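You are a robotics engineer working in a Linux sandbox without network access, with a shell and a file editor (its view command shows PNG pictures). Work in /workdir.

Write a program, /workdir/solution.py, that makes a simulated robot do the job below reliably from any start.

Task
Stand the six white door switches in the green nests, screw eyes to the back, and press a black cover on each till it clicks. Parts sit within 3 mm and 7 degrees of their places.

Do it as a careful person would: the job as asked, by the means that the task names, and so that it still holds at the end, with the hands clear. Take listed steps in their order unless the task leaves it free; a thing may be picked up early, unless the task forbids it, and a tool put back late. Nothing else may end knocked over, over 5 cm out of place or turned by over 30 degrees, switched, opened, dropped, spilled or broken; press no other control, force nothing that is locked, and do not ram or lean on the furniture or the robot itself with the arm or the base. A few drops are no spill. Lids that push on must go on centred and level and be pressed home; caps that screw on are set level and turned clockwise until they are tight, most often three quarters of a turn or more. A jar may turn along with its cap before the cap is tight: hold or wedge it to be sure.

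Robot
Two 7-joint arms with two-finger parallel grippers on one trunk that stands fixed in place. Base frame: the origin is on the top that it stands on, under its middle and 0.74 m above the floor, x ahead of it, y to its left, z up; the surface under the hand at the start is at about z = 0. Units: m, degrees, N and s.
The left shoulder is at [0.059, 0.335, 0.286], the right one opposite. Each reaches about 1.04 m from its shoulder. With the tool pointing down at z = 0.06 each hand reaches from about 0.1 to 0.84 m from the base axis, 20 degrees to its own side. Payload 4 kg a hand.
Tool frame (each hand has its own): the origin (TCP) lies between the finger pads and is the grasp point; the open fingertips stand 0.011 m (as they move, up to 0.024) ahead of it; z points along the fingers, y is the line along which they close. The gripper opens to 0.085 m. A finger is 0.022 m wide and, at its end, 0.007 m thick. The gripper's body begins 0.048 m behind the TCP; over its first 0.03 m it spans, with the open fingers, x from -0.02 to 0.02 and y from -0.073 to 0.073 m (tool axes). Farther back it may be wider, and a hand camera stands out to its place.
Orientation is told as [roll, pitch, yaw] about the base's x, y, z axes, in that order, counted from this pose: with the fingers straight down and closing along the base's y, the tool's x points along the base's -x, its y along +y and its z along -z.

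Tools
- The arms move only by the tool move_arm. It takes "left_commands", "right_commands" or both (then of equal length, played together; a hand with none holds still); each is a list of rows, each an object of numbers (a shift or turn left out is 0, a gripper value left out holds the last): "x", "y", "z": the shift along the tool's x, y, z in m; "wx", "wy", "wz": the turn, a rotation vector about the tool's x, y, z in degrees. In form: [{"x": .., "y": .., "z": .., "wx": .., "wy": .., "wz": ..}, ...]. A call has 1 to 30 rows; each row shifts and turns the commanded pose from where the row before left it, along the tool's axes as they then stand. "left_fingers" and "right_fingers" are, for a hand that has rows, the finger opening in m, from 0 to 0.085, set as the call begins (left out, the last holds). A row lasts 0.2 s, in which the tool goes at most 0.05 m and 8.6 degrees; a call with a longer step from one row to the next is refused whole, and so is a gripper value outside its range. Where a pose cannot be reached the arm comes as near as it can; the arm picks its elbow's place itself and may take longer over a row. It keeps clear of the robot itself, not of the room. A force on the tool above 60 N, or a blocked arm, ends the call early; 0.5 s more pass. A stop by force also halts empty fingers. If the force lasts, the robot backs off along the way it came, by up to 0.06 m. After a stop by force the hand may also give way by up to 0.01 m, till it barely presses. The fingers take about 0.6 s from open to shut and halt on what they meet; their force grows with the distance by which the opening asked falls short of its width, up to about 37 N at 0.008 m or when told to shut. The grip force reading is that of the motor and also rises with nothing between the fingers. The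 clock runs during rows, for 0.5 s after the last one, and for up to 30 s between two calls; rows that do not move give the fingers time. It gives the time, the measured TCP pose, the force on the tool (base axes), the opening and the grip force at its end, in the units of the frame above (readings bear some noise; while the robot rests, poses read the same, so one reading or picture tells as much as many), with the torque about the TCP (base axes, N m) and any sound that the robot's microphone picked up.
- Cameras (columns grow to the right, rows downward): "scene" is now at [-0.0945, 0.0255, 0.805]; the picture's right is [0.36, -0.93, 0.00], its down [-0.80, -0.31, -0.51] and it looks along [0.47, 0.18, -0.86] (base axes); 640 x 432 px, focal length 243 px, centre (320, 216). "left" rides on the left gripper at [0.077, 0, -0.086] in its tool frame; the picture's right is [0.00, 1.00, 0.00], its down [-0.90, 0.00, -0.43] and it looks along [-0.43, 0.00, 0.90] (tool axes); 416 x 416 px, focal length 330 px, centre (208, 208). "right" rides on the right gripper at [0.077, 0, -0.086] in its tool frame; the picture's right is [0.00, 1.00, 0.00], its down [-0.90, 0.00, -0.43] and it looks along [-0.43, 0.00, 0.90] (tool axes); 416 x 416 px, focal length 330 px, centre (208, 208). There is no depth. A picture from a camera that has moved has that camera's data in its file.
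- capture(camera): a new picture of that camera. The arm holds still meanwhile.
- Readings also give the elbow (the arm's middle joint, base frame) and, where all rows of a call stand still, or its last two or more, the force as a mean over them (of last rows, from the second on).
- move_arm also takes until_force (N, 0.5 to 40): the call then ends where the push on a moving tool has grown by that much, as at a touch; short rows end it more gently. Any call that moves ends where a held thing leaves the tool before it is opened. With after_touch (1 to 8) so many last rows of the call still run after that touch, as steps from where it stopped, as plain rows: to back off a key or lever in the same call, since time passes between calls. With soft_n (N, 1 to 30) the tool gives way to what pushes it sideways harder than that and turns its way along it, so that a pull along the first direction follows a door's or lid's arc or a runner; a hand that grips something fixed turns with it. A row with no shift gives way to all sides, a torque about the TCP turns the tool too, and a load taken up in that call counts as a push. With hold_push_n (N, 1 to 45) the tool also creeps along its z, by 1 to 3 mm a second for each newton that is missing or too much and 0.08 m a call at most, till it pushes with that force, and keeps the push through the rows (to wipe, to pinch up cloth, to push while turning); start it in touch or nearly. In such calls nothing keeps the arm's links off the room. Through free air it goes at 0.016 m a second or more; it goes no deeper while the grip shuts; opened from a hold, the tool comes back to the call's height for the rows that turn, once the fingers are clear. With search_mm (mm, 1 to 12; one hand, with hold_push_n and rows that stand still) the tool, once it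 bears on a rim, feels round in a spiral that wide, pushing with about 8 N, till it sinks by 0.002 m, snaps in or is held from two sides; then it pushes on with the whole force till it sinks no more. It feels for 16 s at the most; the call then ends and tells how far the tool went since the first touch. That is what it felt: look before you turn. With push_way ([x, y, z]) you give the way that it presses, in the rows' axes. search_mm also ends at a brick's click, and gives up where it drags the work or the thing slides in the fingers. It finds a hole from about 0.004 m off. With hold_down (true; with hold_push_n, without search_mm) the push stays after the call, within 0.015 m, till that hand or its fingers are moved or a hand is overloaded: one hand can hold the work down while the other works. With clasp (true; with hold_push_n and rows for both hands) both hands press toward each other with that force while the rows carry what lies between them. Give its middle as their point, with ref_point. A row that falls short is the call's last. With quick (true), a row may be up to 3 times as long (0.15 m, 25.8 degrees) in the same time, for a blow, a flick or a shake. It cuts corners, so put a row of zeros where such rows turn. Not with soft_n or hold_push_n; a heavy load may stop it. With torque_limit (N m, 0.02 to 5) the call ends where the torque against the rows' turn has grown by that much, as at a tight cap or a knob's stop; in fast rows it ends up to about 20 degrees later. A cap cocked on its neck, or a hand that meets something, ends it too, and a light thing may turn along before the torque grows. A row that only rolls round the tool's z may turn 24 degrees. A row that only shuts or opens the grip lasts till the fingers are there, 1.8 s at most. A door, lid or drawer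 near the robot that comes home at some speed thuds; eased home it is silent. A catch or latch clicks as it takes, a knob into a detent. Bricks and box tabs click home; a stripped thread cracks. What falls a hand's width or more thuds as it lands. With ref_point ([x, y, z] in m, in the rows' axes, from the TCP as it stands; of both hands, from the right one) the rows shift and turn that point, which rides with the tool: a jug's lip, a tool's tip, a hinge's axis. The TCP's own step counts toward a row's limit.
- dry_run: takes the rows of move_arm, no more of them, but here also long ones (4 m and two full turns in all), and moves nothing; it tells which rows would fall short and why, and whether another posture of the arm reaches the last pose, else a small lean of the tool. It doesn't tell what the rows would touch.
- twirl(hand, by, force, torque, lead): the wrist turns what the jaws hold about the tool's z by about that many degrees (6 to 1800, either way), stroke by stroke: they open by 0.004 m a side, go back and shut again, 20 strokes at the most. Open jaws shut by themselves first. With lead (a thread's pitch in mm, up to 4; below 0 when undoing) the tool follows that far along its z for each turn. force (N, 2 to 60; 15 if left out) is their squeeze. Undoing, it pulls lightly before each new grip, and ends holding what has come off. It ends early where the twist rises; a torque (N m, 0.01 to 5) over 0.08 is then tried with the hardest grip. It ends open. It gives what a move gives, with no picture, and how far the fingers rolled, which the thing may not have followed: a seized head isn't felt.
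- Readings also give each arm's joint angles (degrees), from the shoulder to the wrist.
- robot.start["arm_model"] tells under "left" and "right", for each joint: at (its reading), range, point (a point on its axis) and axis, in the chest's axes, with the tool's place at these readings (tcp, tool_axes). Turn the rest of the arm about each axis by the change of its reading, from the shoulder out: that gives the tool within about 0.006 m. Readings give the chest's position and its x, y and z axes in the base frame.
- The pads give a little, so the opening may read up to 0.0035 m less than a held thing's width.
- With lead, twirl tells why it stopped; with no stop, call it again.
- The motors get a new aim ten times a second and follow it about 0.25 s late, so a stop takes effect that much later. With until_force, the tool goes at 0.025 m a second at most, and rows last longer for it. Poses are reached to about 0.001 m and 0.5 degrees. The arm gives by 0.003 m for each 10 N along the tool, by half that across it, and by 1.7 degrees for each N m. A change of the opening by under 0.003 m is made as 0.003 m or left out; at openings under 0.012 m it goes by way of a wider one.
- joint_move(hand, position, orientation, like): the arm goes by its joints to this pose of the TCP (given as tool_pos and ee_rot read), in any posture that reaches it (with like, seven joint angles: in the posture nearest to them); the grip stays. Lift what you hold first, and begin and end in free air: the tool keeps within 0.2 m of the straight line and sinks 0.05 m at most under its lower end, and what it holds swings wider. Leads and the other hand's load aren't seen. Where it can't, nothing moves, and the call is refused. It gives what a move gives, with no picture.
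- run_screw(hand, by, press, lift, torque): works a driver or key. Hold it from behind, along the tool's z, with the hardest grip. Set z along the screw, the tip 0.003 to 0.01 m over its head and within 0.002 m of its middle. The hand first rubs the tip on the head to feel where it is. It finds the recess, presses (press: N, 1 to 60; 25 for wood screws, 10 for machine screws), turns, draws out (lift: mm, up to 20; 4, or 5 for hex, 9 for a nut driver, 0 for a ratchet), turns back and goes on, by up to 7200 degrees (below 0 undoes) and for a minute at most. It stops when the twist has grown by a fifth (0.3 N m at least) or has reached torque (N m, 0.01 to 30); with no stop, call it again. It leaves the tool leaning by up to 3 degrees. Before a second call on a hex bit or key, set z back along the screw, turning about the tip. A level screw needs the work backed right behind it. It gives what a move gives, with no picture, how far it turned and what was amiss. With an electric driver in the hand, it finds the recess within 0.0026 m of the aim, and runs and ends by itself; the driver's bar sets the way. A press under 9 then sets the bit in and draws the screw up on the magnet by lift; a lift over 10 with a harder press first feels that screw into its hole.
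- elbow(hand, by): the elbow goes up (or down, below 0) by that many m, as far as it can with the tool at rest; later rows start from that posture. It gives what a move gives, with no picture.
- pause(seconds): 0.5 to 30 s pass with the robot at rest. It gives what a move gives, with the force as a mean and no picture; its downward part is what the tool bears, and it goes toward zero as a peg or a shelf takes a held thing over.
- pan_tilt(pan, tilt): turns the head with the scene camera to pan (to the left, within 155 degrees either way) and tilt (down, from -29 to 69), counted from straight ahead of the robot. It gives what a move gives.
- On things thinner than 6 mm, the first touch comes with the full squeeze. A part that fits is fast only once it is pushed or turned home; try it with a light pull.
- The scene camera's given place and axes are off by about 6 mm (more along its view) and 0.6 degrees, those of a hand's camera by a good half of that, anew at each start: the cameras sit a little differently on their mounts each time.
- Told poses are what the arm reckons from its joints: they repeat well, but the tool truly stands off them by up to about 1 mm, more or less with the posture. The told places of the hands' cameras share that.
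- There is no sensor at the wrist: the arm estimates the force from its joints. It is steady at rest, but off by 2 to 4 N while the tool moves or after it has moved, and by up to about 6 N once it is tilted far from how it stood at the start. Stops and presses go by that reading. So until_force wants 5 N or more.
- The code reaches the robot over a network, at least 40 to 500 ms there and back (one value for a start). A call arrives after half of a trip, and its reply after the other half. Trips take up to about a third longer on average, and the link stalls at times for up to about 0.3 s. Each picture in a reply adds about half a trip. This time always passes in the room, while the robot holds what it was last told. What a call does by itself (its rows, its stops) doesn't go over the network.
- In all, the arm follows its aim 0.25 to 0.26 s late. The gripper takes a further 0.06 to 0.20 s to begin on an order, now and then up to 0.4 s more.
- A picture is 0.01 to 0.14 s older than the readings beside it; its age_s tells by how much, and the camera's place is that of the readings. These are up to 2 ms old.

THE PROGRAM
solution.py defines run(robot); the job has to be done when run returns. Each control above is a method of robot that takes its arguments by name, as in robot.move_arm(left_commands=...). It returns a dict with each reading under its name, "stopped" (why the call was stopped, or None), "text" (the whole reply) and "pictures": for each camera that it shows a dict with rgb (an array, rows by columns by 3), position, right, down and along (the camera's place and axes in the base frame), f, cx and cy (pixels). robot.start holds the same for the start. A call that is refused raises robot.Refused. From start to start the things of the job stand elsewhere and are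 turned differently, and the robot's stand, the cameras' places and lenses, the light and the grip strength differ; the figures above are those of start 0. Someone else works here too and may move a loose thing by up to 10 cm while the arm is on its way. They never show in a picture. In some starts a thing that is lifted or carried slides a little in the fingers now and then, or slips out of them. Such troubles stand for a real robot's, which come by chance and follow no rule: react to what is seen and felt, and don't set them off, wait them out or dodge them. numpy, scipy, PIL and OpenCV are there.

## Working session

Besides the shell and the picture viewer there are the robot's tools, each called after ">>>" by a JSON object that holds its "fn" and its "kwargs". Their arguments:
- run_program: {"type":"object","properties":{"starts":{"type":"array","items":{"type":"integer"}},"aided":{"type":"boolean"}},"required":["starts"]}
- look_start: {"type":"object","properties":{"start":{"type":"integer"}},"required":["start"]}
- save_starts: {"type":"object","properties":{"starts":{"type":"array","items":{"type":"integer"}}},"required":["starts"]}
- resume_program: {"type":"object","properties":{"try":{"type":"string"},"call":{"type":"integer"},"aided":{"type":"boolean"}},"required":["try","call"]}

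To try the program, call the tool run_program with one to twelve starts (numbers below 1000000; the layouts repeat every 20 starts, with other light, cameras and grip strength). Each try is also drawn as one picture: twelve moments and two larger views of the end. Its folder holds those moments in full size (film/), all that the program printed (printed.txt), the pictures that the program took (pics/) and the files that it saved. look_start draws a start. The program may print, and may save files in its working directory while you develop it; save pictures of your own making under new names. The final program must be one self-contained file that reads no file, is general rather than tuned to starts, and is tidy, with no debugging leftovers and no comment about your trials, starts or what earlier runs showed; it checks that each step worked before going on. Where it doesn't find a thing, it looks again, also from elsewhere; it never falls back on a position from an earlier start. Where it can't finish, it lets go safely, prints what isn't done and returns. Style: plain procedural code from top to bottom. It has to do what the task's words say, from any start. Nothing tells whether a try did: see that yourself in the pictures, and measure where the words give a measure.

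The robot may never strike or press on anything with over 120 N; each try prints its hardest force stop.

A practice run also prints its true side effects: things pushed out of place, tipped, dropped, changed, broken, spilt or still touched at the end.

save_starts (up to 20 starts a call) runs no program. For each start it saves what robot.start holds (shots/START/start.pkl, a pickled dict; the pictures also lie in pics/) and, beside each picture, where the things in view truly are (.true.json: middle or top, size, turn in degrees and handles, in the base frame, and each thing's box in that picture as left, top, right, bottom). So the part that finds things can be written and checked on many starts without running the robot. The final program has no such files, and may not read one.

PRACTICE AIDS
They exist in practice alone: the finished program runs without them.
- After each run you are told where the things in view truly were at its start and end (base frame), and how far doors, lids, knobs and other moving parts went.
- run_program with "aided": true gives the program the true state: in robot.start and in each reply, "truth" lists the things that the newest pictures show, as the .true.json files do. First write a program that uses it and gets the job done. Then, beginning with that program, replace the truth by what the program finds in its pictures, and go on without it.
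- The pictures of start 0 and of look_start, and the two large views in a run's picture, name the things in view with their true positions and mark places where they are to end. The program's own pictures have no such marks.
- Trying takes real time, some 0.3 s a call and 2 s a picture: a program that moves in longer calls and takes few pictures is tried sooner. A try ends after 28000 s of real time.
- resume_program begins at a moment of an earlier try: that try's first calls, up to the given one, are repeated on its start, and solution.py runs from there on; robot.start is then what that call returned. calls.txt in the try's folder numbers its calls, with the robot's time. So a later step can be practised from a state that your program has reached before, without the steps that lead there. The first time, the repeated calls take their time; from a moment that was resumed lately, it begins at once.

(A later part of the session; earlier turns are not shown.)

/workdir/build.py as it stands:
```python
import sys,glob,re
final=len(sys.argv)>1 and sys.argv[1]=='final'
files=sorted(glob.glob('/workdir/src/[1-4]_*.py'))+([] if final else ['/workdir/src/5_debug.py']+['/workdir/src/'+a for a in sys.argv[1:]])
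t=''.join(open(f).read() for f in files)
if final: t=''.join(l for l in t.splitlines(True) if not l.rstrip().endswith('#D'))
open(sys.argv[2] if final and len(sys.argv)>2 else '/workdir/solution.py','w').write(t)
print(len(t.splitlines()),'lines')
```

```bash
cd /workdir && rm -rf src_023 && cp -r src src_023 && python3 build.py final && grep -nE "note\(|show\(|#D|DBG|detail|pickle|truth|open\(" solution.py; awk 'length>120' solution.py | wc -l; python3 - <<'E'
import ast,re,collections
s=open('/workdir/solution.py').read()
t=ast.parse(s)
names=collections.Counter(re.findall(r'\b\w+\b',s))
for n in t.body:
    if isinstance(n,ast.FunctionDef) and names[n.name]<2: print('unused',n.name)
    if isinstance(n,ast.Assign):
        for x in ast.walk(n.targets[0]):
            if isinstance(x,ast.Name) and names[x.id]<2: print('unused',x.id)
    if isinstance(n,(ast.Import,ast.ImportFrom)):
        for a in n.names:
            if names[a.asname or a.name]<2: print('unused import',a.name)
for f in [n for n in ast.walk(t) if isinstance(n,ast.FunctionDef)]:
    st={x.id for x in ast.walk(f) if isinstance(x,ast.Name) and isinstance(x.ctx,ast.Store)}|{a.arg for a in f.args.args}
    ld={x.id for x in ast.walk(f) if isinstance(x,ast.Name) and isinstance(x.ctx,ast.Load)}
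    if st-ld-{'_'}: print(f.name,'unused locals',st-ld-{'_'})
E
python3 -c "import solution; print('ok')"
```

```text
1455 lines
0
ok
```

>>> {"fn": "run_program", "kwargs": {"starts": [212,213,214,215,216,217,218,219,225,220,221,222], "aided": false}}

```text
start 212: the program ran to its end; ended at 481 s after 295 calls; force stops 0; side effects: none; picture: runs/024_start212/film.png
truly, at the start (base frame, m): white door switch middle [0.192, -0.061, 0.008], turned 13.0 degrees; white door switch middle [0.192, -0.126, 0.008], turned 1.0 degrees; white door switch middle [0.272, -0.063, 0.008], turned -20.0 degrees; white door switch middle [0.272, -0.126, 0.008], turned -4.0 degrees; white door switch middle [0.352, -0.063, 0.008], turned -20.0 degrees; white door switch middle [0.352, -0.126, 0.008], turned 7.0 degrees; black switch cover middle [0.086, 0.202, 0.008], turned 8.0 degrees; black switch cover middle [0.345, 0.342, 0.008], turned 38.0 degrees; black switch cover middle [0.205, 0.303, 0.008], turned 0.0 degrees; black switch cover middle [0.475, 0.308, 0.008], turned -56.0 degrees; black switch cover middle [0.127, 0.124, 0.008], turned 61.0 degrees; black switch cover middle [0.308, 0.195, 0.008], turned 105.0 degrees; leaflet middle [0.508, 0.044, 0.133], turned -87.0 degrees; fifth switch plunger middle [0.355, -0.064, 0.031], slid to 0.0 (shut 0.0, open 0.008); sixth switch plunger middle [0.356, -0.125, 0.031], slid to 0.0 (shut 0.0, open 0.008); leaflet middle [0.417, 0.71, 0.133], turned -90.0 degrees
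truly, at the end (base frame, m): white door switch middle [0.239, 0.08, 0.024], turned 0.0 degrees; white door switch middle [0.239, 0.134, 0.024], turned 0.0 degrees; white door switch middle [0.312, 0.133, 0.024], turned 0.0 degrees; white door switch middle [0.238, 0.026, 0.024], turned 0.0 degrees; white door switch middle [0.313, 0.081, 0.024], turned 1.0 degrees; white door switch middle [0.313, 0.027, 0.024], turned 0.0 degrees; black switch cover middle [0.239, 0.08, 0.041], turned 0.0 degrees; black switch cover middle [0.313, 0.081, 0.041], turned 1.0 degrees; black switch cover middle [0.313, 0.027, 0.041], turned 0.0 degrees; black switch cover middle [0.312, 0.133, 0.041], turned 0.0 degrees; black switch cover middle [0.238, 0.026, 0.041], turned 0.0 degrees; black switch cover middle [0.239, 0.134, 0.041], turned 0.0 degrees; leaflet middle [0.487, -0.43, 0.133], turned -90.0 degrees; leaflet middle [0.417, 0.71, 0.133], turned -90.0 degrees; yellow slider middle [0.338, -0.29, 0.008], turned -100.0 degrees; white terminal base middle [0.283, -0.315, 0.014], turned -82.0 degrees
truly, parts that move: fifth switch plunger slides from 0 (shut) to 8 (open) mm: 0 at the start, 0 to 0 on the way, 0 at the end; sixth switch plunger slides from 0 (shut) to 8 (open) mm: 0 at the start, 0 to 7.8 on the way, 0 at the end; second cover tip slides from 0 (shut) to 4 (open) mm: 0 at the start, 0 to 0 on the way, 0 at the end; fourth cover tip slides from 0 (shut) to 4 (open) mm: 0 at the start, 0 to 0 on the way, 0 at the end; sixth cover tip slides from 0 (shut) to 4 (open) mm: 0 at the start, 0 to 0 on the way, 0 at the end; third cover tip slides from 0 (shut) to 4 (open) mm: 0 at the start, 0 to 0 on the way, 0 at the end; fifth cover tip slides from 0 (shut) to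 4 (open) mm: 0 at the start, 0 to 0 on the way, 0 at the end; first cover tip slides from 0 (shut) to 4 (open) mm: 0 at the start, 0 to 0 on the way, 0 at the end
Every nest has its switch.
Every nest has its cover.

start 213: the program ran to its end; ended at 449 s after 316 calls; force stops 0; side effects: none; picture: runs/024_start213/film.png
truly, at the start (base frame, m): white door switch middle [0.242, -0.011, 0.008], turned 13.0 degrees; white door switch middle [0.242, -0.076, 0.008], turned 1.0 degrees; white door switch middle [0.322, -0.013, 0.008], turned -20.0 degrees; white door switch middle [0.322, -0.076, 0.008], turned -4.0 degrees; white door switch middle [0.402, -0.013, 0.008], turned -20.0 degrees; white door switch middle [0.402, -0.076, 0.008], turned 7.0 degrees; black switch cover middle [0.204, 0.113, 0.008], turned 19.0 degrees; black switch cover middle [0.347, 0.267, 0.008], turned -67.0 degrees; black switch cover middle [0.188, 0.294, 0.008], turned 157.0 degrees; black switch cover middle [0.32, 0.336, 0.008], turned -161.0 degrees; black switch cover middle [0.432, 0.329, 0.008], turned 148.0 degrees; black switch cover middle [0.408, 0.225, 0.008], turned 101.0 degrees; fifth switch plunger middle [0.405, -0.014, 0.031], slid to 0.0 (shut 0.0, open 0.008); third switch plunger middle [0.325, -0.014, 0.031], slid to 0.0 (shut 0.0, open 0.008); sixth switch plunger middle [0.406, -0.075, 0.031], slid to 0.0 (shut 0.0, open 0.008); fourth switch plunger middle [0.326, -0.076, 0.031], slid to 0.0 (shut 0.0, open 0.008)
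truly, at the end (base frame, m): white door switch middle [0.289, 0.076, 0.024], turned 0.0 degrees; white door switch middle [0.289, 0.13, 0.024], turned 0.0 degrees; white door switch middle [0.362, 0.184, 0.024], turned 0.0 degrees; white door switch middle [0.289, 0.184, 0.024], turned 0.0 degrees; white door switch middle [0.363, 0.13, 0.024], turned 0.0 degrees; black switch cover middle [0.289, 0.13, 0.041], turned 0.0 degrees; black switch cover middle [0.362, 0.076, 0.041], turned 0.0 degrees; black switch cover middle [0.289, 0.184, 0.041], turned 0.0 degrees; black switch cover middle [0.363, 0.13, 0.041], turned 0.0 degrees; black switch cover middle [0.362, 0.184, 0.041], turned 0.0 degrees; black switch cover middle [0.289, 0.076, 0.041], turned 0.0 degrees; leaflet middle [0.537, -0.38, 0.133], turned -90.0 degrees; leaflet middle [0.467, 0.76, 0.133], turned -90.0 degrees; yellow slider middle [0.388, -0.24, 0.008], turned -100.0 degrees; white terminal base middle [0.333, -0.265, 0.014], turned -82.0 degrees; black plunger middle [0.263, -0.283, 0.035], turned -90.0 degrees
truly, parts that move: fifth switch plunger slides from 0 (shut) to 8 (open) mm: 0 at the start, 0 to 0 on the way, 0 at the end; third switch plunger slides from 0 (shut) to 8 (open) mm: 0 at the start, 0 to 0 on the way, 0 at the end; sixth switch plunger slides from 0 (shut) to 8 (open) mm: 0 at the start, 0 to 0 on the way, 0 at the end; fourth switch plunger slides from 0 (shut) to 8 (open) mm: 0 at the start, 0 to 0 on the way, 0 at the end; fifth cover tip slides from 0 (shut) to 4 (open) mm: 0 at the start, 0 to 0 on the way, 0 at the end; fourth cover tip slides from 0 (shut) to 4 (open) mm: 0 at the start, 0 to 0 on the way, 0 at the end; second cover tip slides from 0 (shut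) to 4 (open) mm: 0 at the start, 0 to 0 on the way, 0 at the end; sixth cover tip slides from 0 (shut) to 4 (open) mm: 0 at the start, 0 to 0 on the way, 0 at the end
Every nest has its switch.
Every nest has its cover.

start 214: the program ran to its end; ended at 478 s after 365 calls; force stops 0; side effects: none; picture: runs/024_start214/film.png
truly, at the start (base frame, m): white door switch middle [0.242, -0.061, 0.008], turned 13.0 degrees; white door switch middle [0.242, -0.126, 0.008], turned 1.0 degrees; white door switch middle [0.322, -0.063, 0.008], turned -20.0 degrees; white door switch middle [0.322, -0.126, 0.008], turned -4.0 degrees; white door switch middle [0.402, -0.063, 0.008], turned -20.0 degrees; white door switch middle [0.402, -0.126, 0.008], turned 7.0 degrees; black switch cover middle [0.318, 0.254, 0.008], turned 121.0 degrees; black switch cover middle [0.185, 0.182, 0.008], turned -37.0 degrees; black switch cover middle [0.418, 0.181, 0.008], turned -65.0 degrees; black switch cover middle [0.404, 0.339, 0.008], turned 103.0 degrees; black switch cover middle [0.424, 0.107, 0.008], turned -91.0 degrees; black switch cover middle [0.188, 0.034, 0.008], turned -71.0 degrees; fifth switch plunger middle [0.405, -0.064, 0.031], slid to 0.0 (shut 0.0, open 0.008); fourth cover tip middle [0.407, 0.325, 0.018], slid to 0.0 (shut 0.0, open 0.004); sixth switch plunger middle [0.406, -0.125, 0.031], slid to 0.0 (shut 0.0, open 0.008); first cover tip middle [0.325, 0.243, 0.018], slid to 0.0 (shut 0.0, open 0.004)
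truly, at the end (base frame, m): white door switch middle [0.289, 0.025, 0.024], turned 0.0 degrees; white door switch middle [0.289, 0.134, 0.024], turned 0.0 degrees; white door switch middle [0.362, 0.026, 0.024], turned 0.0 degrees; white door switch middle [0.289, 0.08, 0.024], turned -1.0 degrees; white door switch middle [0.362, 0.134, 0.024], turned 0.0 degrees; white door switch middle [0.362, 0.08, 0.024], turned 0.0 degrees; black switch cover middle [0.362, 0.08, 0.041], turned 0.0 degrees; black switch cover middle [0.362, 0.026, 0.041], turned 0.0 degrees; black switch cover middle [0.289, 0.08, 0.041], turned 0.0 degrees; black switch cover middle [0.362, 0.134, 0.041], turned 0.0 degrees; black switch cover middle [0.288, 0.025, 0.041], turned 0.0 degrees; black switch cover middle [0.289, 0.134, 0.041], turned 0.0 degrees; leaflet middle [0.537, -0.43, 0.133], turned -90.0 degrees; leaflet middle [0.467, 0.71, 0.133], turned -90.0 degrees; yellow slider middle [0.388, -0.29, 0.008], turned -100.0 degrees; white terminal base middle [0.333, -0.315, 0.014], turned -82.0 degrees
truly, parts that move: fifth switch plunger slides from 0 (shut) to 8 (open) mm: 0 at the start, 0 to 0 on the way, 0 at the end; fourth cover tip slides from 0 (shut) to 4 (open) mm: 0 at the start, 0 to 0 on the way, 0 at the end; sixth switch plunger slides from 0 (shut) to 8 (open) mm: 0 at the start, 0 to 0 on the way, 0 at the end; first cover tip slides from 0 (shut) to 4 (open) mm: 0 at the start, 0 to 0 on the way, 0 at the end; third cover tip slides from 0 (shut) to 4 (open) mm: 0 at the start, 0 to 0 on the way, 0 at the end; fifth cover tip slides from 0 (shut) to 4 (open) mm: 0 at the start, 0 to 0 on the way, 0 at the end; second cover tip slides from 0 (shut) to 4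 (open) mm: 0 at the start, 0 to 0 on the way, 0 at the end; first switch plunger slides from 0 (shut) to 8 (open) mm: 0 at the start, 0 to 0 on the way, 0 at the end
Every nest has its switch.
Every nest has its cover.

start 215: the program ran to its end; ended at 780 s after 444 calls; force stops 0; side effects: none; picture: runs/024_start215/film.png
truly, at the start (base frame, m): white door switch middle [0.242, -0.011, 0.008], turned 13.0 degrees; white door switch middle [0.242, -0.076, 0.008], turned 1.0 degrees; white door switch middle [0.322, -0.013, 0.008], turned -20.0 degrees; white door switch middle [0.322, -0.076, 0.008], turned -4.0 degrees; white door switch middle [0.402, -0.013, 0.008], turned -20.0 degrees; white door switch middle [0.402, -0.076, 0.008], turned 7.0 degrees; black switch cover middle [0.13, 0.251, 0.008], turned -178.0 degrees; black switch cover middle [0.272, 0.33, 0.008], turned -10.0 degrees; black switch cover middle [0.166, 0.089, 0.008], turned -120.0 degrees; black switch cover middle [0.427, 0.097, 0.008], turned -87.0 degrees; black switch cover middle [0.226, 0.25, 0.008], turned -157.0 degrees; black switch cover middle [0.165, 0.167, 0.008], turned -9.0 degrees; fifth switch plunger middle [0.405, -0.014, 0.031], slid to 0.0 (shut 0.0, open 0.008); third switch plunger middle [0.325, -0.014, 0.031], slid to 0.0 (shut 0.0, open 0.008); sixth switch plunger middle [0.406, -0.075, 0.031], slid to 0.0 (shut 0.0, open 0.008); fourth switch plunger middle [0.326, -0.076, 0.031], slid to 0.0 (shut 0.0, open 0.008)
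truly, at the end (base frame, m): black switch cover middle [0.362, 0.076, 0.041], turned 0.0 degrees; black switch cover middle [0.363, 0.184, 0.041], turned 0.0 degrees; black switch cover middle [0.288, 0.076, 0.041], turned 0.0 degrees; black switch cover middle [0.289, 0.129, 0.041], turned 0.0 degrees; black switch cover middle [0.362, 0.13, 0.041], turned 0.0 degrees; black switch cover middle [0.288, 0.184, 0.041], turned 0.0 degrees; leaflet middle [0.537, -0.38, 0.133], turned -90.0 degrees; leaflet middle [0.467, 0.76, 0.133], turned -90.0 degrees; yellow slider middle [0.388, -0.24, 0.008], turned -100.0 degrees; white terminal base middle [0.333, -0.265, 0.014], turned -82.0 degrees; black plunger middle [0.263, -0.283, 0.035], turned -90.0 degrees; steel spring middle [0.333, -0.205, 0.007], turned -90.0 degrees; brass contact middle [0.263, -0.203, 0.02], turned -90.0 degrees; grey returnable box middle [0.214, 0.754, 0.02], turned -90.0 degrees; long divider middle [0.103, 0.652, 0.019], turned -90.0 degrees; short divider middle [0.069, 0.652, 0.019], turned -90.0 degrees
truly, parts that move: fifth switch plunger slides from 0 (shut) to 8 (open) mm: 0 at the start, 0 to 0 on the way, 0 at the end; third switch plunger slides from 0 (shut) to 8 (open) mm: 0 at the start, 0 to 0 on the way, 0 at the end; sixth switch plunger slides from 0 (shut) to 8 (open) mm: 0 at the start, 0 to 0 on the way, 0 at the end; fourth switch plunger slides from 0 (shut) to 8 (open) mm: 0 at the start, 0 to 0 on the way, 0 at the end; second cover tip slides from 0 (shut) to 4 (open) mm: 0 at the start, 0 to 0 on the way, 0 at the end; fourth cover tip slides from 0 (shut) to 4 (open) mm: 0 at the start, 0 to 0 on the way, 0 at the end; sixth cover tip slides from 0 (shut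) to 4 (open) mm: 0 at the start, 0 to 0 on the way, 0 at the end; third cover tip slides from 0 (shut) to 4 (open) mm: 0 at the start, 0 to 0 on the way, 0 at the end
Every nest has its switch.
Not done: the cover is not fitted in 2 of the six nests.

start 216: the program ran to its end; ended at 480 s after 300 calls; force stops 0; side effects: none; picture: runs/024_start216/film.png
truly, at the start (base frame, m): white door switch middle [0.242, -0.061, 0.008], turned 13.0 degrees; white door switch middle [0.242, -0.126, 0.008], turned 1.0 degrees; white door switch middle [0.322, -0.063, 0.008], turned -20.0 degrees; white door switch middle [0.322, -0.126, 0.008], turned -4.0 degrees; white door switch middle [0.402, -0.063, 0.008], turned -20.0 degrees; white door switch middle [0.402, -0.126, 0.008], turned 7.0 degrees; black switch cover middle [0.087, 0.096, 0.008], turned -26.0 degrees; black switch cover middle [0.309, 0.291, 0.008], turned 25.0 degrees; black switch cover middle [0.174, 0.129, 0.008], turned 89.0 degrees; black switch cover middle [0.357, 0.345, 0.008], turned 177.0 degrees; black switch cover middle [0.359, 0.238, 0.008], turned 168.0 degrees; black switch cover middle [0.137, 0.217, 0.008], turned -163.0 degrees; fifth switch plunger middle [0.405, -0.064, 0.031], slid to 0.0 (shut 0.0, open 0.008); third switch plunger middle [0.325, -0.064, 0.031], slid to 0.0 (shut 0.0, open 0.008); sixth switch plunger middle [0.406, -0.125, 0.031], slid to 0.0 (shut 0.0, open 0.008); fourth switch plunger middle [0.326, -0.126, 0.031], slid to 0.0 (shut 0.0, open 0.008)
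truly, at the end (base frame, m): white door switch middle [0.288, 0.134, 0.024], turned 0.0 degrees; white door switch middle [0.363, 0.026, 0.024], turned 0.0 degrees; white door switch middle [0.288, 0.08, 0.024], turned 0.0 degrees; white door switch middle [0.363, 0.134, 0.024], turned 0.0 degrees; white door switch middle [0.363, 0.08, 0.024], turned 0.0 degrees; black switch cover middle [0.289, 0.026, 0.041], turned 0.0 degrees; black switch cover middle [0.363, 0.08, 0.041], turned 0.0 degrees; black switch cover middle [0.288, 0.08, 0.041], turned 0.0 degrees; black switch cover middle [0.363, 0.134, 0.041], turned 0.0 degrees; black switch cover middle [0.363, 0.026, 0.041], turned 0.0 degrees; black switch cover middle [0.288, 0.134, 0.041], turned 0.0 degrees; leaflet middle [0.537, -0.43, 0.133], turned -90.0 degrees; leaflet middle [0.466, 0.71, 0.133], turned -90.0 degrees; yellow slider middle [0.388, -0.29, 0.008], turned -100.0 degrees; white terminal base middle [0.333, -0.315, 0.014], turned -82.0 degrees; black plunger middle [0.263, -0.333, 0.035], turned -90.0 degrees
truly, parts that move: fifth switch plunger slides from 0 (shut) to 8 (open) mm: 0 at the start, 0 to 0 on the way, 0 at the end; third switch plunger slides from 0 (shut) to 8 (open) mm: 0 at the start, 0 to 0 on the way, 0 at the end; sixth switch plunger slides from 0 (shut) to 8 (open) mm: 0 at the start, 0 to 0 on the way, 0 at the end; fourth switch plunger slides from 0 (shut) to 8 (open) mm: 0 at the start, 0 to 0 on the way, 0 at the end; fourth cover tip slides from 0 (shut) to 4 (open) mm: 0 at the start, 0 to 0 on the way, 0 at the end; fifth cover tip slides from 0 (shut) to 4 (open) mm: 0 at the start, 0 to 0 on the way, 0 at the end; third cover tip slides from 0 (shut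) to 4 (open) mm: 0 at the start, 0 to 0 on the way, 0 at the end; sixth cover tip slides from 0 (shut) to 4 (open) mm: 0 at the start, 0 to 0 on the way, 0 at the end
Every nest has its switch.
Every nest has its cover.

start 217: the program ran to its end; ended at 553 s after 354 calls; force stops 0; side effects: none; picture: runs/024_start217/film.png
truly, at the start (base frame, m): white door switch middle [0.192, -0.011, 0.008], turned 13.0 degrees; white door switch middle [0.192, -0.076, 0.008], turned 1.0 degrees; white door switch middle [0.272, -0.013, 0.008], turned -20.0 degrees; white door switch middle [0.272, -0.076, 0.008], turned -4.0 degrees; white door switch middle [0.352, -0.013, 0.008], turned -20.0 degrees; white door switch middle [0.352, -0.076, 0.008], turned 7.0 degrees; black switch cover middle [0.159, 0.357, 0.008], turned -66.0 degrees; black switch cover middle [0.215, 0.262, 0.008], turned 136.0 degrees; black switch cover middle [0.129, 0.13, 0.008], turned -154.0 degrees; black switch cover middle [0.098, 0.206, 0.008], turned -7.0 degrees; black switch cover middle [0.321, 0.277, 0.008], turned -15.0 degrees; black switch cover middle [0.37, 0.413, 0.008], turned -131.0 degrees; leaflet middle [0.416, 0.76, 0.133], turned -90.0 degrees; leaflet middle [0.493, 0.073, 0.133], turned -90.0 degrees; fifth switch plunger middle [0.355, -0.014, 0.031], slid to 0.0 (shut 0.0, open 0.008); sixth switch plunger middle [0.356, -0.075, 0.031], slid to 0.0 (shut 0.0, open 0.008)
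truly, at the end (base frame, m): white door switch middle [0.238, 0.076, 0.024], turned 0.0 degrees; white door switch middle [0.312, 0.131, 0.024], turned 1.0 degrees; white door switch middle [0.313, 0.076, 0.024], turned 0.0 degrees; white door switch middle [0.313, 0.184, 0.024], turned 0.0 degrees; black switch cover middle [0.238, 0.076, 0.041], turned 0.0 degrees; black switch cover middle [0.313, 0.076, 0.041], turned 0.0 degrees; black switch cover middle [0.238, 0.13, 0.041], turned 0.0 degrees; black switch cover middle [0.239, 0.184, 0.041], turned -1.0 degrees; black switch cover middle [0.312, 0.131, 0.041], turned 1.0 degrees; black switch cover middle [0.313, 0.184, 0.041], turned 0.0 degrees; leaflet middle [0.487, -0.38, 0.133], turned -90.0 degrees; leaflet middle [0.416, 0.76, 0.133], turned -90.0 degrees; yellow slider middle [0.338, -0.24, 0.008], turned -100.0 degrees; white terminal base middle [0.283, -0.265, 0.014], turned -82.0 degrees; black plunger middle [0.213, -0.283, 0.035], turned -90.0 degrees; steel spring middle [0.283, -0.205, 0.007], turned -90.0 degrees
truly, parts that move: fifth switch plunger slides from 0 (shut) to 8 (open) mm: 0 at the start, 0 to 0 on the way, 0 at the end; sixth switch plunger slides from 0 (shut) to 8 (open) mm: 0 at the start, 0 to 0 on the way, 0 at the end; sixth cover tip slides from 0 (shut) to 4 (open) mm: 0 at the start, 0 to 0 on the way, 0 at the end; fifth cover tip slides from 0 (shut) to 4 (open) mm: 0 at the start, 0 to 0 on the way, 0 at the end; third switch plunger slides from 0 (shut) to 8 (open) mm: 0 at the start, 0 to 0 on the way, 0 at the end; second cover tip slides from 0 (shut) to 4 (open) mm: 0 at the start, 0 to 0 on the way, 0 at the end; third cover tip slides from 0 (shut)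 to 4 (open) mm: 0 at the start, 0 to 0 on the way, 0 at the end; fourth cover tip slides from 0 (shut) to 4 (open) mm: 0 at the start, 0 to 0 on the way, 0 at the end
Every nest has its switch.
Every nest has its cover.

start 218: the program ran to its end; ended at 553 s after 328 calls; force stops 0; side effects: none; picture: runs/024_start218/film.png
truly, at the start (base frame, m): white door switch middle [0.242, -0.011, 0.008], turned 13.0 degrees; white door switch middle [0.242, -0.076, 0.008], turned 1.0 degrees; white door switch middle [0.322, -0.013, 0.008], turned -20.0 degrees; white door switch middle [0.322, -0.076, 0.008], turned -4.0 degrees; white door switch middle [0.402, -0.013, 0.008], turned -20.0 degrees; white door switch middle [0.402, -0.076, 0.008], turned 7.0 degrees; black switch cover middle [0.173, 0.243, 0.008], turned -61.0 degrees; black switch cover middle [0.186, 0.056, 0.008], turned -35.0 degrees; black switch cover middle [0.157, 0.313, 0.008], turned -44.0 degrees; black switch cover middle [0.429, 0.391, 0.008], turned -19.0 degrees; black switch cover middle [0.213, 0.405, 0.008], turned 73.0 degrees; black switch cover middle [0.363, 0.331, 0.008], turned 172.0 degrees; leaflet middle [0.466, 0.76, 0.133], turned -90.0 degrees; fifth switch plunger middle [0.405, -0.014, 0.031], slid to 0.0 (shut 0.0, open 0.008); third switch plunger middle [0.325, -0.014, 0.031], slid to 0.0 (shut 0.0, open 0.008); sixth switch plunger middle [0.406, -0.075, 0.031], slid to 0.0 (shut 0.0, open 0.008)
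truly, at the end (base frame, m): white door switch middle [0.288, 0.076, 0.024], turned 0.0 degrees; white door switch middle [0.289, 0.131, 0.024], turned 0.0 degrees; white door switch middle [0.363, 0.185, 0.024], turned 0.0 degrees; white door switch middle [0.363, 0.131, 0.024], turned 0.0 degrees; white door switch middle [0.362, 0.076, 0.024], turned 0.0 degrees; black switch cover middle [0.289, 0.131, 0.041], turned 0.0 degrees; black switch cover middle [0.288, 0.076, 0.041], turned 0.0 degrees; black switch cover middle [0.289, 0.185, 0.041], turned 0.0 degrees; black switch cover middle [0.363, 0.185, 0.041], turned 0.0 degrees; black switch cover middle [0.363, 0.131, 0.041], turned 0.0 degrees; black switch cover middle [0.362, 0.076, 0.041], turned 0.0 degrees; leaflet middle [0.537, -0.38, 0.133], turned -90.0 degrees; leaflet middle [0.466, 0.76, 0.133], turned -90.0 degrees; yellow slider middle [0.388, -0.24, 0.008], turned -100.0 degrees; white terminal base middle [0.333, -0.265, 0.014], turned -82.0 degrees; black plunger middle [0.263, -0.283, 0.035], turned -90.0 degrees
truly, parts that move: fifth switch plunger slides from 0 (shut) to 8 (open) mm: 0 at the start, 0 to 7.1 on the way, 0 at the end; third switch plunger slides from 0 (shut) to 8 (open) mm: 0 at the start, 0 to 0 on the way, 0 at the end; sixth switch plunger slides from 0 (shut) to 8 (open) mm: 0 at the start, 0 to 0 on the way, 0 at the end; fourth cover tip slides from 0 (shut) to 4 (open) mm: 0 at the start, 0 to 0 on the way, 0 at the end; sixth cover tip slides from 0 (shut) to 4 (open) mm: 0 at the start, 0 to 0 on the way, 0 at the end; second cover tip slides from 0 (shut) to 4 (open) mm: 0 at the start, 0 to 0 on the way, 0 at the end; first cover tip slides from 0 (shut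) to 4 (open) mm: 0 at the start, 0 to 0 on the way, 0 at the end; second switch plunger slides from 0 (shut) to 8 (open) mm: 0 at the start, 0 to 0 on the way, 0 at the end
Every nest has its switch.
Every nest has its cover.

start 219: the program ran to its end; ended at 501 s after 324 calls; force stops 0; side effects: none; picture: runs/024_start219/film.png
truly, at the start (base frame, m): white door switch middle [0.242, -0.011, 0.008], turned 13.0 degrees; white door switch middle [0.242, -0.076, 0.008], turned 1.0 degrees; white door switch middle [0.322, -0.013, 0.008], turned -20.0 degrees; white door switch middle [0.322, -0.076, 0.008], turned -4.0 degrees; white door switch middle [0.402, -0.013, 0.008], turned -20.0 degrees; white door switch middle [0.402, -0.076, 0.008], turned 7.0 degrees; black switch cover middle [0.431, 0.25, 0.008], turned -156.0 degrees; black switch cover middle [0.351, 0.309, 0.008], turned 1.0 degrees; black switch cover middle [0.239, 0.246, 0.008], turned -20.0 degrees; black switch cover middle [0.357, 0.396, 0.008], turned 17.0 degrees; black switch cover middle [0.109, 0.226, 0.008], turned -103.0 degrees; black switch cover middle [0.521, 0.372, 0.008], turned 92.0 degrees; fifth switch plunger middle [0.405, -0.014, 0.031], slid to 0.0 (shut 0.0, open 0.008); third switch plunger middle [0.325, -0.014, 0.031], slid to 0.0 (shut 0.0, open 0.008); sixth switch plunger middle [0.406, -0.075, 0.031], slid to 0.0 (shut 0.0, open 0.008); fourth switch plunger middle [0.326, -0.076, 0.031], slid to 0.0 (shut 0.0, open 0.008)
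truly, at the end (base frame, m): white door switch middle [0.288, 0.075, 0.024], turned -1.0 degrees; white door switch middle [0.288, 0.131, 0.024], turned 0.0 degrees; white door switch middle [0.363, 0.076, 0.024], turned 0.0 degrees; white door switch middle [0.289, 0.184, 0.024], turned 0.0 degrees; white door switch middle [0.363, 0.185, 0.024], turned 1.0 degrees; black switch cover middle [0.289, 0.184, 0.041], turned 0.0 degrees; black switch cover middle [0.363, 0.076, 0.041], turned 0.0 degrees; black switch cover middle [0.288, 0.13, 0.041], turned 0.0 degrees; black switch cover middle [0.363, 0.131, 0.041], turned 1.0 degrees; black switch cover middle [0.288, 0.075, 0.041], turned -1.0 degrees; black switch cover middle [0.363, 0.185, 0.041], turned 1.0 degrees; leaflet middle [0.537, -0.38, 0.133], turned -90.0 degrees; leaflet middle [0.466, 0.76, 0.133], turned -90.0 degrees; yellow slider middle [0.388, -0.24, 0.008], turned -100.0 degrees; white terminal base middle [0.333, -0.265, 0.014], turned -82.0 degrees; black plunger middle [0.263, -0.283, 0.035], turned -90.0 degrees
truly, parts that move: fifth switch plunger slides from 0 (shut) to 8 (open) mm: 0 at the start, 0 to 0 on the way, 0 at the end; third switch plunger slides from 0 (shut) to 8 (open) mm: 0 at the start, 0 to 0 on the way, 0 at the end; sixth switch plunger slides from 0 (shut) to 8 (open) mm: 0 at the start, 0 to 7.5 on the way, 0 at the end; fourth switch plunger slides from 0 (shut) to 8 (open) mm: 0 at the start, 0 to 0 on the way, 0 at the end; sixth cover tip slides from 0 (shut) to 4 (open) mm: 0 at the start, 0 to 0 on the way, 0 at the end; fourth cover tip slides from 0 (shut) to 4 (open) mm: 0 at the start, 0 to 0 on the way, 0 at the end; first cover tip slides from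 0 (shut) to 4 (open) mm: 0 at the start, 0 to 0 on the way, 0 at the end; second cover tip slides from 0 (shut) to 4 (open) mm: 0 at the start, 0 to 0 on the way, 0 at the end
Every nest has its switch.
Every nest has its cover.

start 225: the program ran to its end; ended at 615 s after 338 calls; force stops 0; side effects: none; picture: runs/024_start225/film.png
truly, at the start (base frame, m): white door switch middle [0.242, -0.011, 0.008], turned 13.0 degrees; white door switch middle [0.242, -0.076, 0.008], turned 1.0 degrees; white door switch middle [0.322, -0.013, 0.008], turned -20.0 degrees; white door switch middle [0.322, -0.076, 0.008], turned -4.0 degrees; white door switch middle [0.402, -0.013, 0.008], turned -20.0 degrees; white door switch middle [0.402, -0.076, 0.008], turned 7.0 degrees; black switch cover middle [0.286, 0.333, 0.008], turned 71.0 degrees; black switch cover middle [0.163, 0.014, 0.008], turned 44.0 degrees; black switch cover middle [0.203, 0.424, 0.008], turned 133.0 degrees; black switch cover middle [0.152, 0.34, 0.008], turned -144.0 degrees; black switch cover middle [0.15, 0.09, 0.008], turned -92.0 degrees; black switch cover middle [0.394, 0.336, 0.008], turned 123.0 degrees; fifth switch plunger middle [0.405, -0.014, 0.031], slid to 0.0 (shut 0.0, open 0.008); third switch plunger middle [0.325, -0.014, 0.031], slid to 0.0 (shut 0.0, open 0.008); sixth switch plunger middle [0.406, -0.075, 0.031], slid to 0.0 (shut 0.0, open 0.008); fourth switch plunger middle [0.326, -0.076, 0.031], slid to 0.0 (shut 0.0, open 0.008)
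truly, at the end (base frame, m): white door switch middle [0.288, 0.076, 0.024], turned 0.0 degrees; white door switch middle [0.363, 0.129, 0.024], turned -2.0 degrees; white door switch middle [0.363, 0.077, 0.024], turned 0.0 degrees; black switch cover middle [0.363, 0.129, 0.041], turned -2.0 degrees; black switch cover middle [0.289, 0.185, 0.041], turned 0.0 degrees; black switch cover middle [0.288, 0.129, 0.041], turned 0.0 degrees; black switch cover middle [0.288, 0.076, 0.041], turned 0.0 degrees; black switch cover middle [0.363, 0.077, 0.041], turned 0.0 degrees; black switch cover middle [0.362, 0.185, 0.041], turned 1.0 degrees; leaflet middle [0.537, -0.38, 0.133], turned -90.0 degrees; leaflet middle [0.467, 0.76, 0.133], turned -90.0 degrees; yellow slider middle [0.388, -0.24, 0.008], turned -100.0 degrees; white terminal base middle [0.333, -0.265, 0.014], turned -82.0 degrees; black plunger middle [0.263, -0.283, 0.035], turned -90.0 degrees; red push seal middle [0.186, 0.592, 0.018], turned -90.0 degrees; steel spring middle [0.333, -0.205, 0.007], turned -90.0 degrees
truly, parts that move: fifth switch plunger slides from 0 (shut) to 8 (open) mm: 0 at the start, 0 to 6.7 on the way, 0 at the end; third switch plunger slides from 0 (shut) to 8 (open) mm: 0 at the start, 0 to 0 on the way, 0 at the end; sixth switch plunger slides from 0 (shut) to 8 (open) mm: 0 at the start, 0 to 7.8 on the way, 0 at the end; fourth switch plunger slides from 0 (shut) to 8 (open) mm: 0 at the start, 0 to 0 on the way, 0 at the end; first cover tip slides from 0 (shut) to 4 (open) mm: 0 at the start, 0 to 0 on the way, 0 at the end; sixth cover tip slides from 0 (shut) to 4 (open) mm: 0 at the start, 0 to 0 on the way, 0 at the end; fifth cover tip slides from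 0 (shut) to 4 (open) mm: 0 at the start, 0 to 0 on the way, 0 at the end; second cover tip slides from 0 (shut) to 4 (open) mm: 0 at the start, 0 to 0 on the way, 0 at the end
Every nest has its switch.
Every nest has its cover.

start 220: the program ran to its end; ended at 552 s after 335 calls; force stops 0; side effects: none; picture: runs/024_start220/film.png
truly, at the start (base frame, m): white door switch middle [0.242, -0.011, 0.008], turned 13.0 degrees; white door switch middle [0.242, -0.076, 0.008], turned 1.0 degrees; white door switch middle [0.322, -0.013, 0.008], turned -20.0 degrees; white door switch middle [0.322, -0.076, 0.008], turned -4.0 degrees; white door switch middle [0.402, -0.013, 0.008], turned -20.0 degrees; white door switch middle [0.402, -0.076, 0.008], turned 7.0 degrees; black switch cover middle [0.402, 0.386, 0.008], turned -137.0 degrees; black switch cover middle [0.221, 0.388, 0.008], turned 145.0 degrees; black switch cover middle [0.32, 0.422, 0.008], turned 117.0 degrees; black switch cover middle [0.381, 0.287, 0.008], turned 33.0 degrees; black switch cover middle [0.211, 0.242, 0.008], turned -86.0 degrees; black switch cover middle [0.149, 0.305, 0.008], turned 71.0 degrees; fifth switch plunger middle [0.405, -0.014, 0.031], slid to 0.0 (shut 0.0, open 0.008); third switch plunger middle [0.325, -0.014, 0.031], slid to 0.0 (shut 0.0, open 0.008); leaflet middle [0.466, 0.76, 0.133], turned -90.0 degrees; sixth switch plunger middle [0.406, -0.075, 0.031], slid to 0.0 (shut 0.0, open 0.008)
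truly, at the end (base frame, m): white door switch middle [0.289, 0.076, 0.024], turned 0.0 degrees; white door switch middle [0.288, 0.13, 0.024], turned 0.0 degrees; white door switch middle [0.363, 0.077, 0.024], turned 0.0 degrees; white door switch middle [0.363, 0.185, 0.024], turned 0.0 degrees; white door switch middle [0.362, 0.13, 0.024], turned 0.0 degrees; black switch cover middle [0.363, 0.185, 0.041], turned 0.0 degrees; black switch cover middle [0.288, 0.13, 0.041], turned 0.0 degrees; black switch cover middle [0.362, 0.13, 0.041], turned 0.0 degrees; black switch cover middle [0.363, 0.077, 0.041], turned 0.0 degrees; black switch cover middle [0.289, 0.184, 0.041], turned 0.0 degrees; black switch cover middle [0.289, 0.076, 0.041], turned 0.0 degrees; leaflet middle [0.537, -0.38, 0.133], turned -90.0 degrees; leaflet middle [0.466, 0.76, 0.133], turned -90.0 degrees; yellow slider middle [0.388, -0.24, 0.008], turned -100.0 degrees; white terminal base middle [0.333, -0.265, 0.014], turned -82.0 degrees; black plunger middle [0.263, -0.283, 0.035], turned -90.0 degrees
truly, parts that move: fifth switch plunger slides from 0 (shut) to 8 (open) mm: 0 at the start, 0 to 0 on the way, 0 at the end; third switch plunger slides from 0 (shut) to 8 (open) mm: 0 at the start, 0 to 0 on the way, 0 at the end; sixth switch plunger slides from 0 (shut) to 8 (open) mm: 0 at the start, 0 to 0 on the way, 0 at the end; first cover tip slides from 0 (shut) to 4 (open) mm: 0 at the start, 0 to 0 on the way, 0 at the end; third cover tip slides from 0 (shut) to 4 (open) mm: 0 at the start, 0 to 0 on the way, 0 at the end; fourth cover tip slides from 0 (shut) to 4 (open) mm: 0 at the start, 0 to 0 on the way, 0 at the end; fifth cover tip slides from 0 (shut) to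 4 (open) mm: 0 at the start, 0 to 0 on the way, 0 at the end; sixth cover tip slides from 0 (shut) to 4 (open) mm: 0 at the start, 0 to 0 on the way, 0 at the end
Every nest has its switch.
Every nest has its cover.

start 221: the program ran to its end; ended at 421 s after 294 calls; force stops 0; side effects: none; picture: runs/024_start221/film.png
truly, at the start (base frame, m): white door switch middle [0.242, -0.011, 0.008], turned 13.0 degrees; white door switch middle [0.242, -0.076, 0.008], turned 1.0 degrees; white door switch middle [0.322, -0.013, 0.008], turned -20.0 degrees; white door switch middle [0.322, -0.076, 0.008], turned -4.0 degrees; white door switch middle [0.402, -0.013, 0.008], turned -20.0 degrees; white door switch middle [0.402, -0.076, 0.008], turned 7.0 degrees; black switch cover middle [0.275, 0.261, 0.008], turned -97.0 degrees; black switch cover middle [0.32, 0.405, 0.008], turned 114.0 degrees; black switch cover middle [0.206, 0.056, 0.008], turned 179.0 degrees; black switch cover middle [0.347, 0.25, 0.008], turned 107.0 degrees; black switch cover middle [0.459, 0.373, 0.008], turned -164.0 degrees; black switch cover middle [0.177, 0.183, 0.008], turned -77.0 degrees; fifth switch plunger middle [0.405, -0.014, 0.031], slid to 0.0 (shut 0.0, open 0.008); third switch plunger middle [0.325, -0.014, 0.031], slid to 0.0 (shut 0.0, open 0.008); sixth switch plunger middle [0.406, -0.075, 0.031], slid to 0.0 (shut 0.0, open 0.008); fourth switch plunger middle [0.326, -0.076, 0.031], slid to 0.0 (shut 0.0, open 0.008)
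truly, at the end (base frame, m): white door switch middle [0.288, 0.077, 0.024], turned 0.0 degrees; white door switch middle [0.288, 0.131, 0.024], turned 0.0 degrees; white door switch middle [0.362, 0.183, 0.024], turned -1.0 degrees; white door switch middle [0.362, 0.131, 0.024], turned 1.0 degrees; white door switch middle [0.363, 0.077, 0.024], turned 0.0 degrees; black switch cover middle [0.288, 0.184, 0.041], turned 0.0 degrees; black switch cover middle [0.362, 0.13, 0.041], turned 0.0 degrees; black switch cover middle [0.288, 0.076, 0.041], turned 0.0 degrees; black switch cover middle [0.363, 0.077, 0.041], turned 0.0 degrees; black switch cover middle [0.362, 0.183, 0.041], turned -1.0 degrees; black switch cover middle [0.288, 0.131, 0.041], turned 0.0 degrees; leaflet middle [0.537, -0.38, 0.133], turned -90.0 degrees; leaflet middle [0.467, 0.76, 0.133], turned -90.0 degrees; yellow slider middle [0.388, -0.24, 0.008], turned -100.0 degrees; white terminal base middle [0.333, -0.265, 0.014], turned -82.0 degrees; black plunger middle [0.263, -0.283, 0.035], turned -90.0 degrees
truly, parts that move: fifth switch plunger slides from 0 (shut) to 8 (open) mm: 0 at the start, 0 to 0 on the way, 0 at the end; third switch plunger slides from 0 (shut) to 8 (open) mm: 0 at the start, 0 to 0 on the way, 0 at the end; sixth switch plunger slides from 0 (shut) to 8 (open) mm: 0 at the start, 0 to 0 on the way, 0 at the end; fourth switch plunger slides from 0 (shut) to 8 (open) mm: 0 at the start, 0 to 0 on the way, 0 at the end; fifth cover tip slides from 0 (shut) to 4 (open) mm: 0 at the start, 0 to 0 on the way, 0 at the end; second cover tip slides from 0 (shut) to 4 (open) mm: 0 at the start, 0 to 0 on the way, 0 at the end; fourth cover tip slides from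 0 (shut) to 4 (open) mm: 0 at the start, 0 to 0 on the way, 0 at the end; sixth cover tip slides from 0 (shut) to 4 (open) mm: 0 at the start, 0 to 0 on the way, 0 at the end
Every nest has its switch.
Every nest has its cover.

start 222: the program ran to its end; ended at 532 s after 326 calls; force stops 0; side effects: none; picture: runs/024_start222/film.png
truly, at the start (base frame, m): white door switch middle [0.242, 0.089, 0.008], turned 13.0 degrees; white door switch middle [0.242, 0.024, 0.008], turned 1.0 degrees; white door switch middle [0.322, 0.087, 0.008], turned -20.0 degrees; white door switch middle [0.322, 0.024, 0.008], turned -4.0 degrees; white door switch middle [0.402, 0.087, 0.008], turned -20.0 degrees; white door switch middle [0.402, 0.024, 0.008], turned 7.0 degrees; black switch cover middle [0.169, 0.223, 0.008], turned 145.0 degrees; black switch cover middle [0.378, 0.465, 0.008], turned -55.0 degrees; black switch cover middle [0.198, 0.346, 0.008], turned 37.0 degrees; black switch cover middle [0.329, 0.401, 0.008], turned 167.0 degrees; black switch cover middle [0.28, 0.483, 0.008], turned 29.0 degrees; sixth switch plunger middle [0.406, 0.025, 0.031], slid to 0.0 (shut 0.0, open 0.008); fifth switch plunger middle [0.405, 0.086, 0.031], slid to 0.0 (shut 0.0, open 0.008); fourth switch plunger middle [0.326, 0.024, 0.031], slid to 0.0 (shut 0.0, open 0.008); third switch plunger middle [0.325, 0.086, 0.031], slid to 0.0 (shut 0.0, open 0.008); steel spring middle [0.333, -0.105, 0.007], turned -90.0 degrees
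truly, at the end (base frame, m): white door switch middle [0.289, 0.177, 0.024], turned 0.0 degrees; white door switch middle [0.363, 0.231, 0.024], turned 0.0 degrees; white door switch middle [0.363, 0.283, 0.024], turned -2.0 degrees; white door switch middle [0.362, 0.177, 0.024], turned 0.0 degrees; black switch cover middle [0.289, 0.229, 0.041], turned -3.0 degrees; black switch cover middle [0.363, 0.23, 0.041], turned 0.0 degrees; black switch cover middle [0.289, 0.177, 0.041], turned 0.0 degrees; black switch cover middle [0.289, 0.285, 0.041], turned 0.0 degrees; black switch cover middle [0.362, 0.177, 0.041], turned 0.0 degrees; black switch cover middle [0.363, 0.283, 0.041], turned -2.0 degrees; leaflet middle [0.537, -0.28, 0.133], turned -90.0 degrees; white terminal base middle [0.333, -0.165, 0.014], turned -82.0 degrees; black plunger middle [0.263, -0.183, 0.035], turned -90.0 degrees; yellow slider middle [0.388, -0.14, 0.008], turned -100.0 degrees; leaflet middle [0.467, 0.86, 0.133], turned -90.0 degrees; brass contact middle [0.263, -0.141, 0.02], turned -90.0 degrees
truly, parts that move: sixth switch plunger slides from 0 (shut) to 8 (open) mm: 0 at the start, 0 to 0 on the way, 0 at the end; fifth switch plunger slides from 0 (shut) to 8 (open) mm: 0 at the start, 0 to 6.9 on the way, 0 at the end; fourth switch plunger slides from 0 (shut) to 8 (open) mm: 0 at the start, 0 to 0 on the way, 0 at the end; third switch plunger slides from 0 (shut) to 8 (open) mm: 0 at the start, 0 to 0 on the way, 0 at the end; second cover tip slides from 0 (shut) to 4 (open) mm: 0 at the start, 0 to 0 on the way, 0 at the end; sixth cover tip slides from 0 (shut) to 4 (open) mm: 0 at the start, 0 to 0 on the way, 0 at the end; fifth cover tip slides from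 0 (shut) to 4 (open) mm: 0 at the start, 0 to 0 on the way, 0 at the end; third cover tip slides from 0 (shut) to 4 (open) mm: 0 at the start, 0 to 0 on the way, 0 at the end
Every nest has its switch.
Every nest has its cover.
```

View /workdir/runs/024_start215/film.png

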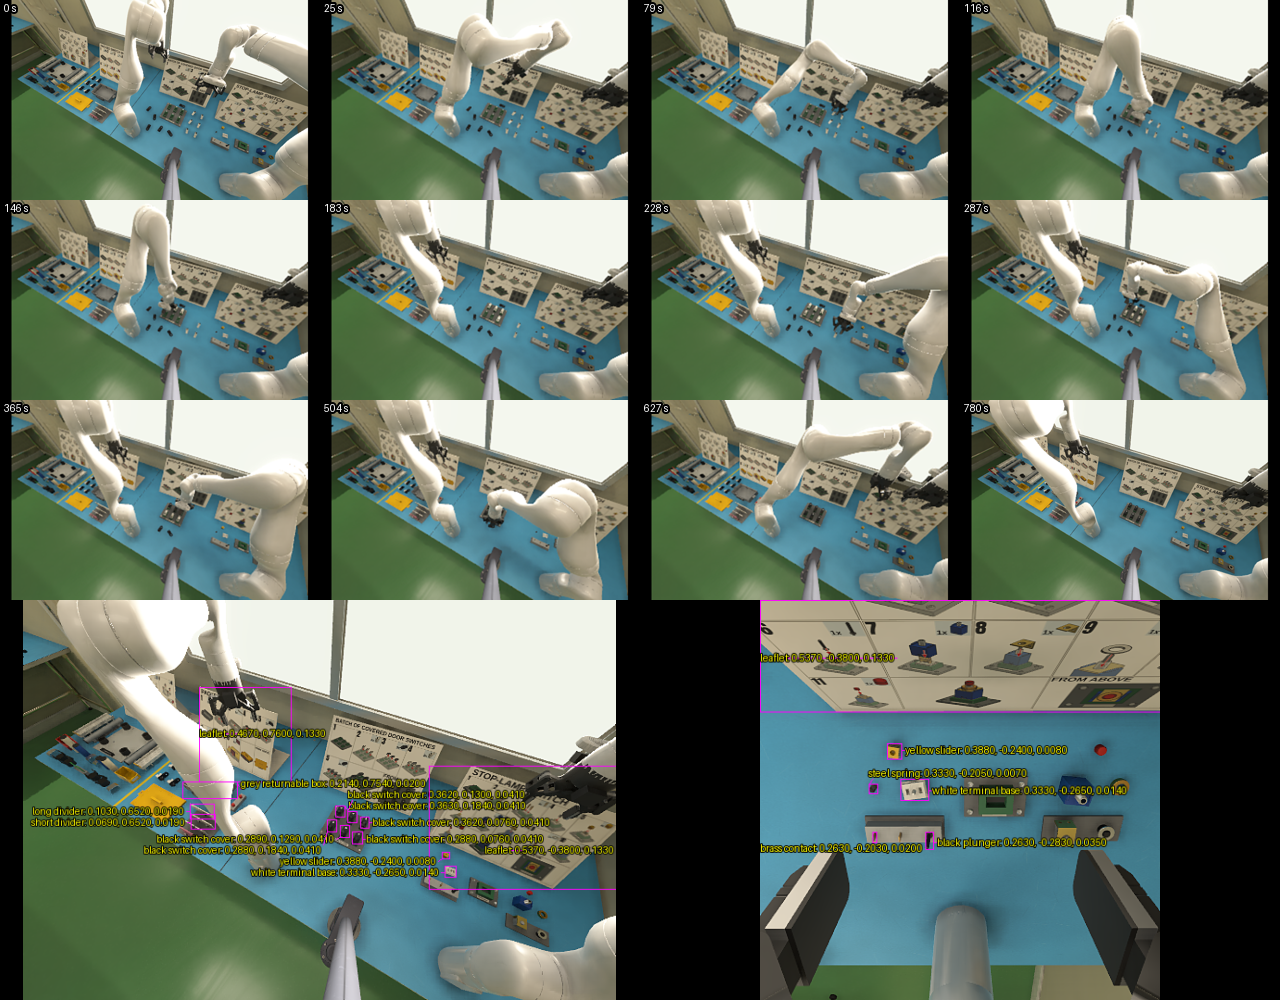

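```bash
cd /workdir && ls runs/024_start215 && ls runs/024_start215/pics | wc -l && cat rp.py && sed -n 1,5p runs/024_start215/calls.txt | cut -c1-300 && cat src/5_debug.py
```

```text
calls.txt
film
film.png
pics
printed.txt
solution.py
164
import pickle,sys,os,re,importlib.util,numpy as np,cv2
def load_mod(path='/workdir/solution.py'):
    sp=importlib.util.spec_from_file_location('sol',path); m=importlib.util.module_from_spec(sp); sp.loader.exec_module(m); return m
def record(d):
    out=[]
    with open(d+'/record.pkl','rb') as f:
        while True:
            try: n,k,r=pickle.load(f)
            except Exception: break
            for p in r['pictures'].values(): p['rgb']=cv2.imdecode(p['rgb'],1)
            out.append((n,k,r))
    return out
class End(BaseException): pass
class Replay:
    replay=True
    class Refused(Exception): pass
    def __init__(s,rec,stop=None): s.rec=rec; s.i=0; s.start=rec[0][2]; s.stop=stop or len(rec)-1
    def __getattr__(s,name):
        def call(**kw):
            s.i+=1; s.mod.DBG.n=s.i
            if s.i>s.stop or s.rec[s.i][0]!=name: raise End(f'{s.i} {name}')
            return s.rec[s.i][2]
        return call
def replay(d,stop=None,mod=None,verbose=False):
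    S=load_mod(mod or d+'/solution.py'); R=Replay(record(d),stop); R.mod=S
    os.makedirs('/tmp/rp',exist_ok=True); S.DBG.out='/tmp/rp'; S.DBG.verbose=verbose
    try: S.run(R)
    except End as e: print('replay ended',e)
    return S
def mounts(S,d):
    m={}
    for l in open(d+'/log.txt'):
        g=re.match(r'.* calibrate (\w+) \S+ \((.*)\)',l)
        if g: m.setdefault(g[1],[]).append(np.array(g[2].split(),float))
    return {h:S.MOUNT@S.nudge(np.mean(m[h][-2:],0)) if h in m else S.MOUNT for h in S.SIDE}
def pics(S,d,which=None):
    S.job.mount=mounts(S,d); S.job.held=None; out={}
    class Rb:
        def capture(s,camera): return s.r
    S.job.robot=Rb()
    for i,(n,k,r) in enumerate(record(d)):
        if 'left_tool_pos' in r: S.job.reading=r
        if n=='capture' and (which is None or i in which):
            S.job.robot.r=r; S.DBG.n=i; out[i]=S.capture(k['camera'])
    return out
1 0.5 s dry_run
2 6.6 s move_arm
3 7.8 s move_arm
4 8.1 s dry_run
5 11.6 s move_arm


# ---- debug
import pickle, time, traceback, os
DBG = Record(log=[], n=0, shown={}, verbose=bool(os.environ.get("VERB")), t0=time.time(), out=".", file=None)


def fmt(a):
    if isinstance(a, np.ndarray) and a.shape == (4, 4):
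        R = a[:3, :3] @ DOWN if a[2, 2] < -0.3 and False else a[:3, :3]
        return "<%.1f %.1f %.1f|%.1f %.1f %.1f>" % (*a[:3, 3], *Rotation.from_matrix(R).as_euler("xyz", degrees=True))
    if isinstance(a, (list, tuple)):
        return "[" + " ".join(map(fmt, a)) + "]"
    if isinstance(a, np.ndarray):
        return "(" + " ".join("%g" % v for v in a.ravel()) + ")"
    return str(a)


def note(*a, quiet=False):
    if quiet: return
    line_ = "%3d %4d/%3d " % (DBG.n, time.time() - DBG.t0, time.process_time()) + " ".join(map(fmt, a))
    if DBG.file: DBG.file.write(line_ + "\n"); DBG.file.flush()
    if DBG.verbose: print(line_)


def show(pic, shape, pose, blockers):
    if getattr(DBG, "pic", None) is not pic:
        DBG.pic = pic
        DBG.im = cv2.resize((255 * np.clip(pic.rgb[..., ::-1] / 255, 0, 1) ** 0.7).astype(np.uint8), None, fx=2, fy=2, interpolation=cv2.INTER_CUBIC)
    i = visible(pic, shape, pose, blockers)
    for u, v in (project(pic, apply(inv(pic.camera) @ pose, shape.points[i])) + 0.5) * 2:
        DBG.im[int(v), int(u)] = (0, 255, 255) if shape is FIXTURE else (0, 0, 255)
    cv2.imwrite(f"{DBG.out}/fit_{getattr(pic, 'n', 0):03d}.jpg", DBG.im, [cv2.IMWRITE_JPEG_QUALITY, 92])


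class Recorder:
    def __init__(self, robot):
        self.robot, self.start, self.Refused = robot, robot.start, robot.Refused
        self.f = open("record.pkl", "wb")
        self.dump("start", {}, robot.start)

    def dump(self, name, kw, reply):
        r = {k: v for k, v in reply.items() if k != "pictures"}
        r["pictures"] = {c: {**p, "rgb": cv2.imencode(".png", p["rgb"])[1]} for c, p in reply.get("pictures", {}).items()}
        pickle.dump((name, kw, r), self.f); self.f.flush()

    def __getattr__(self, name):
        def call(**kw):
            reply = getattr(self.robot, name)(**kw)
            DBG.n += 1
            self.dump(name, kw, reply)
            return reply
        return call


_picture = picture


def picture(*a):
    pic = _picture(*a)
    pic.n = DBG.n
    return pic


class Stop(Exception): pass


_run = run


def run(robot):
    try: _run(robot)
    except Stop: print("stopped early")


def debug_begin(robot):
    DBG.n = 0
    DBG.file = open(f"{DBG.out}/log.txt", "w")
    return robot if getattr(robot, "replay", False) is True else Recorder(robot)
```

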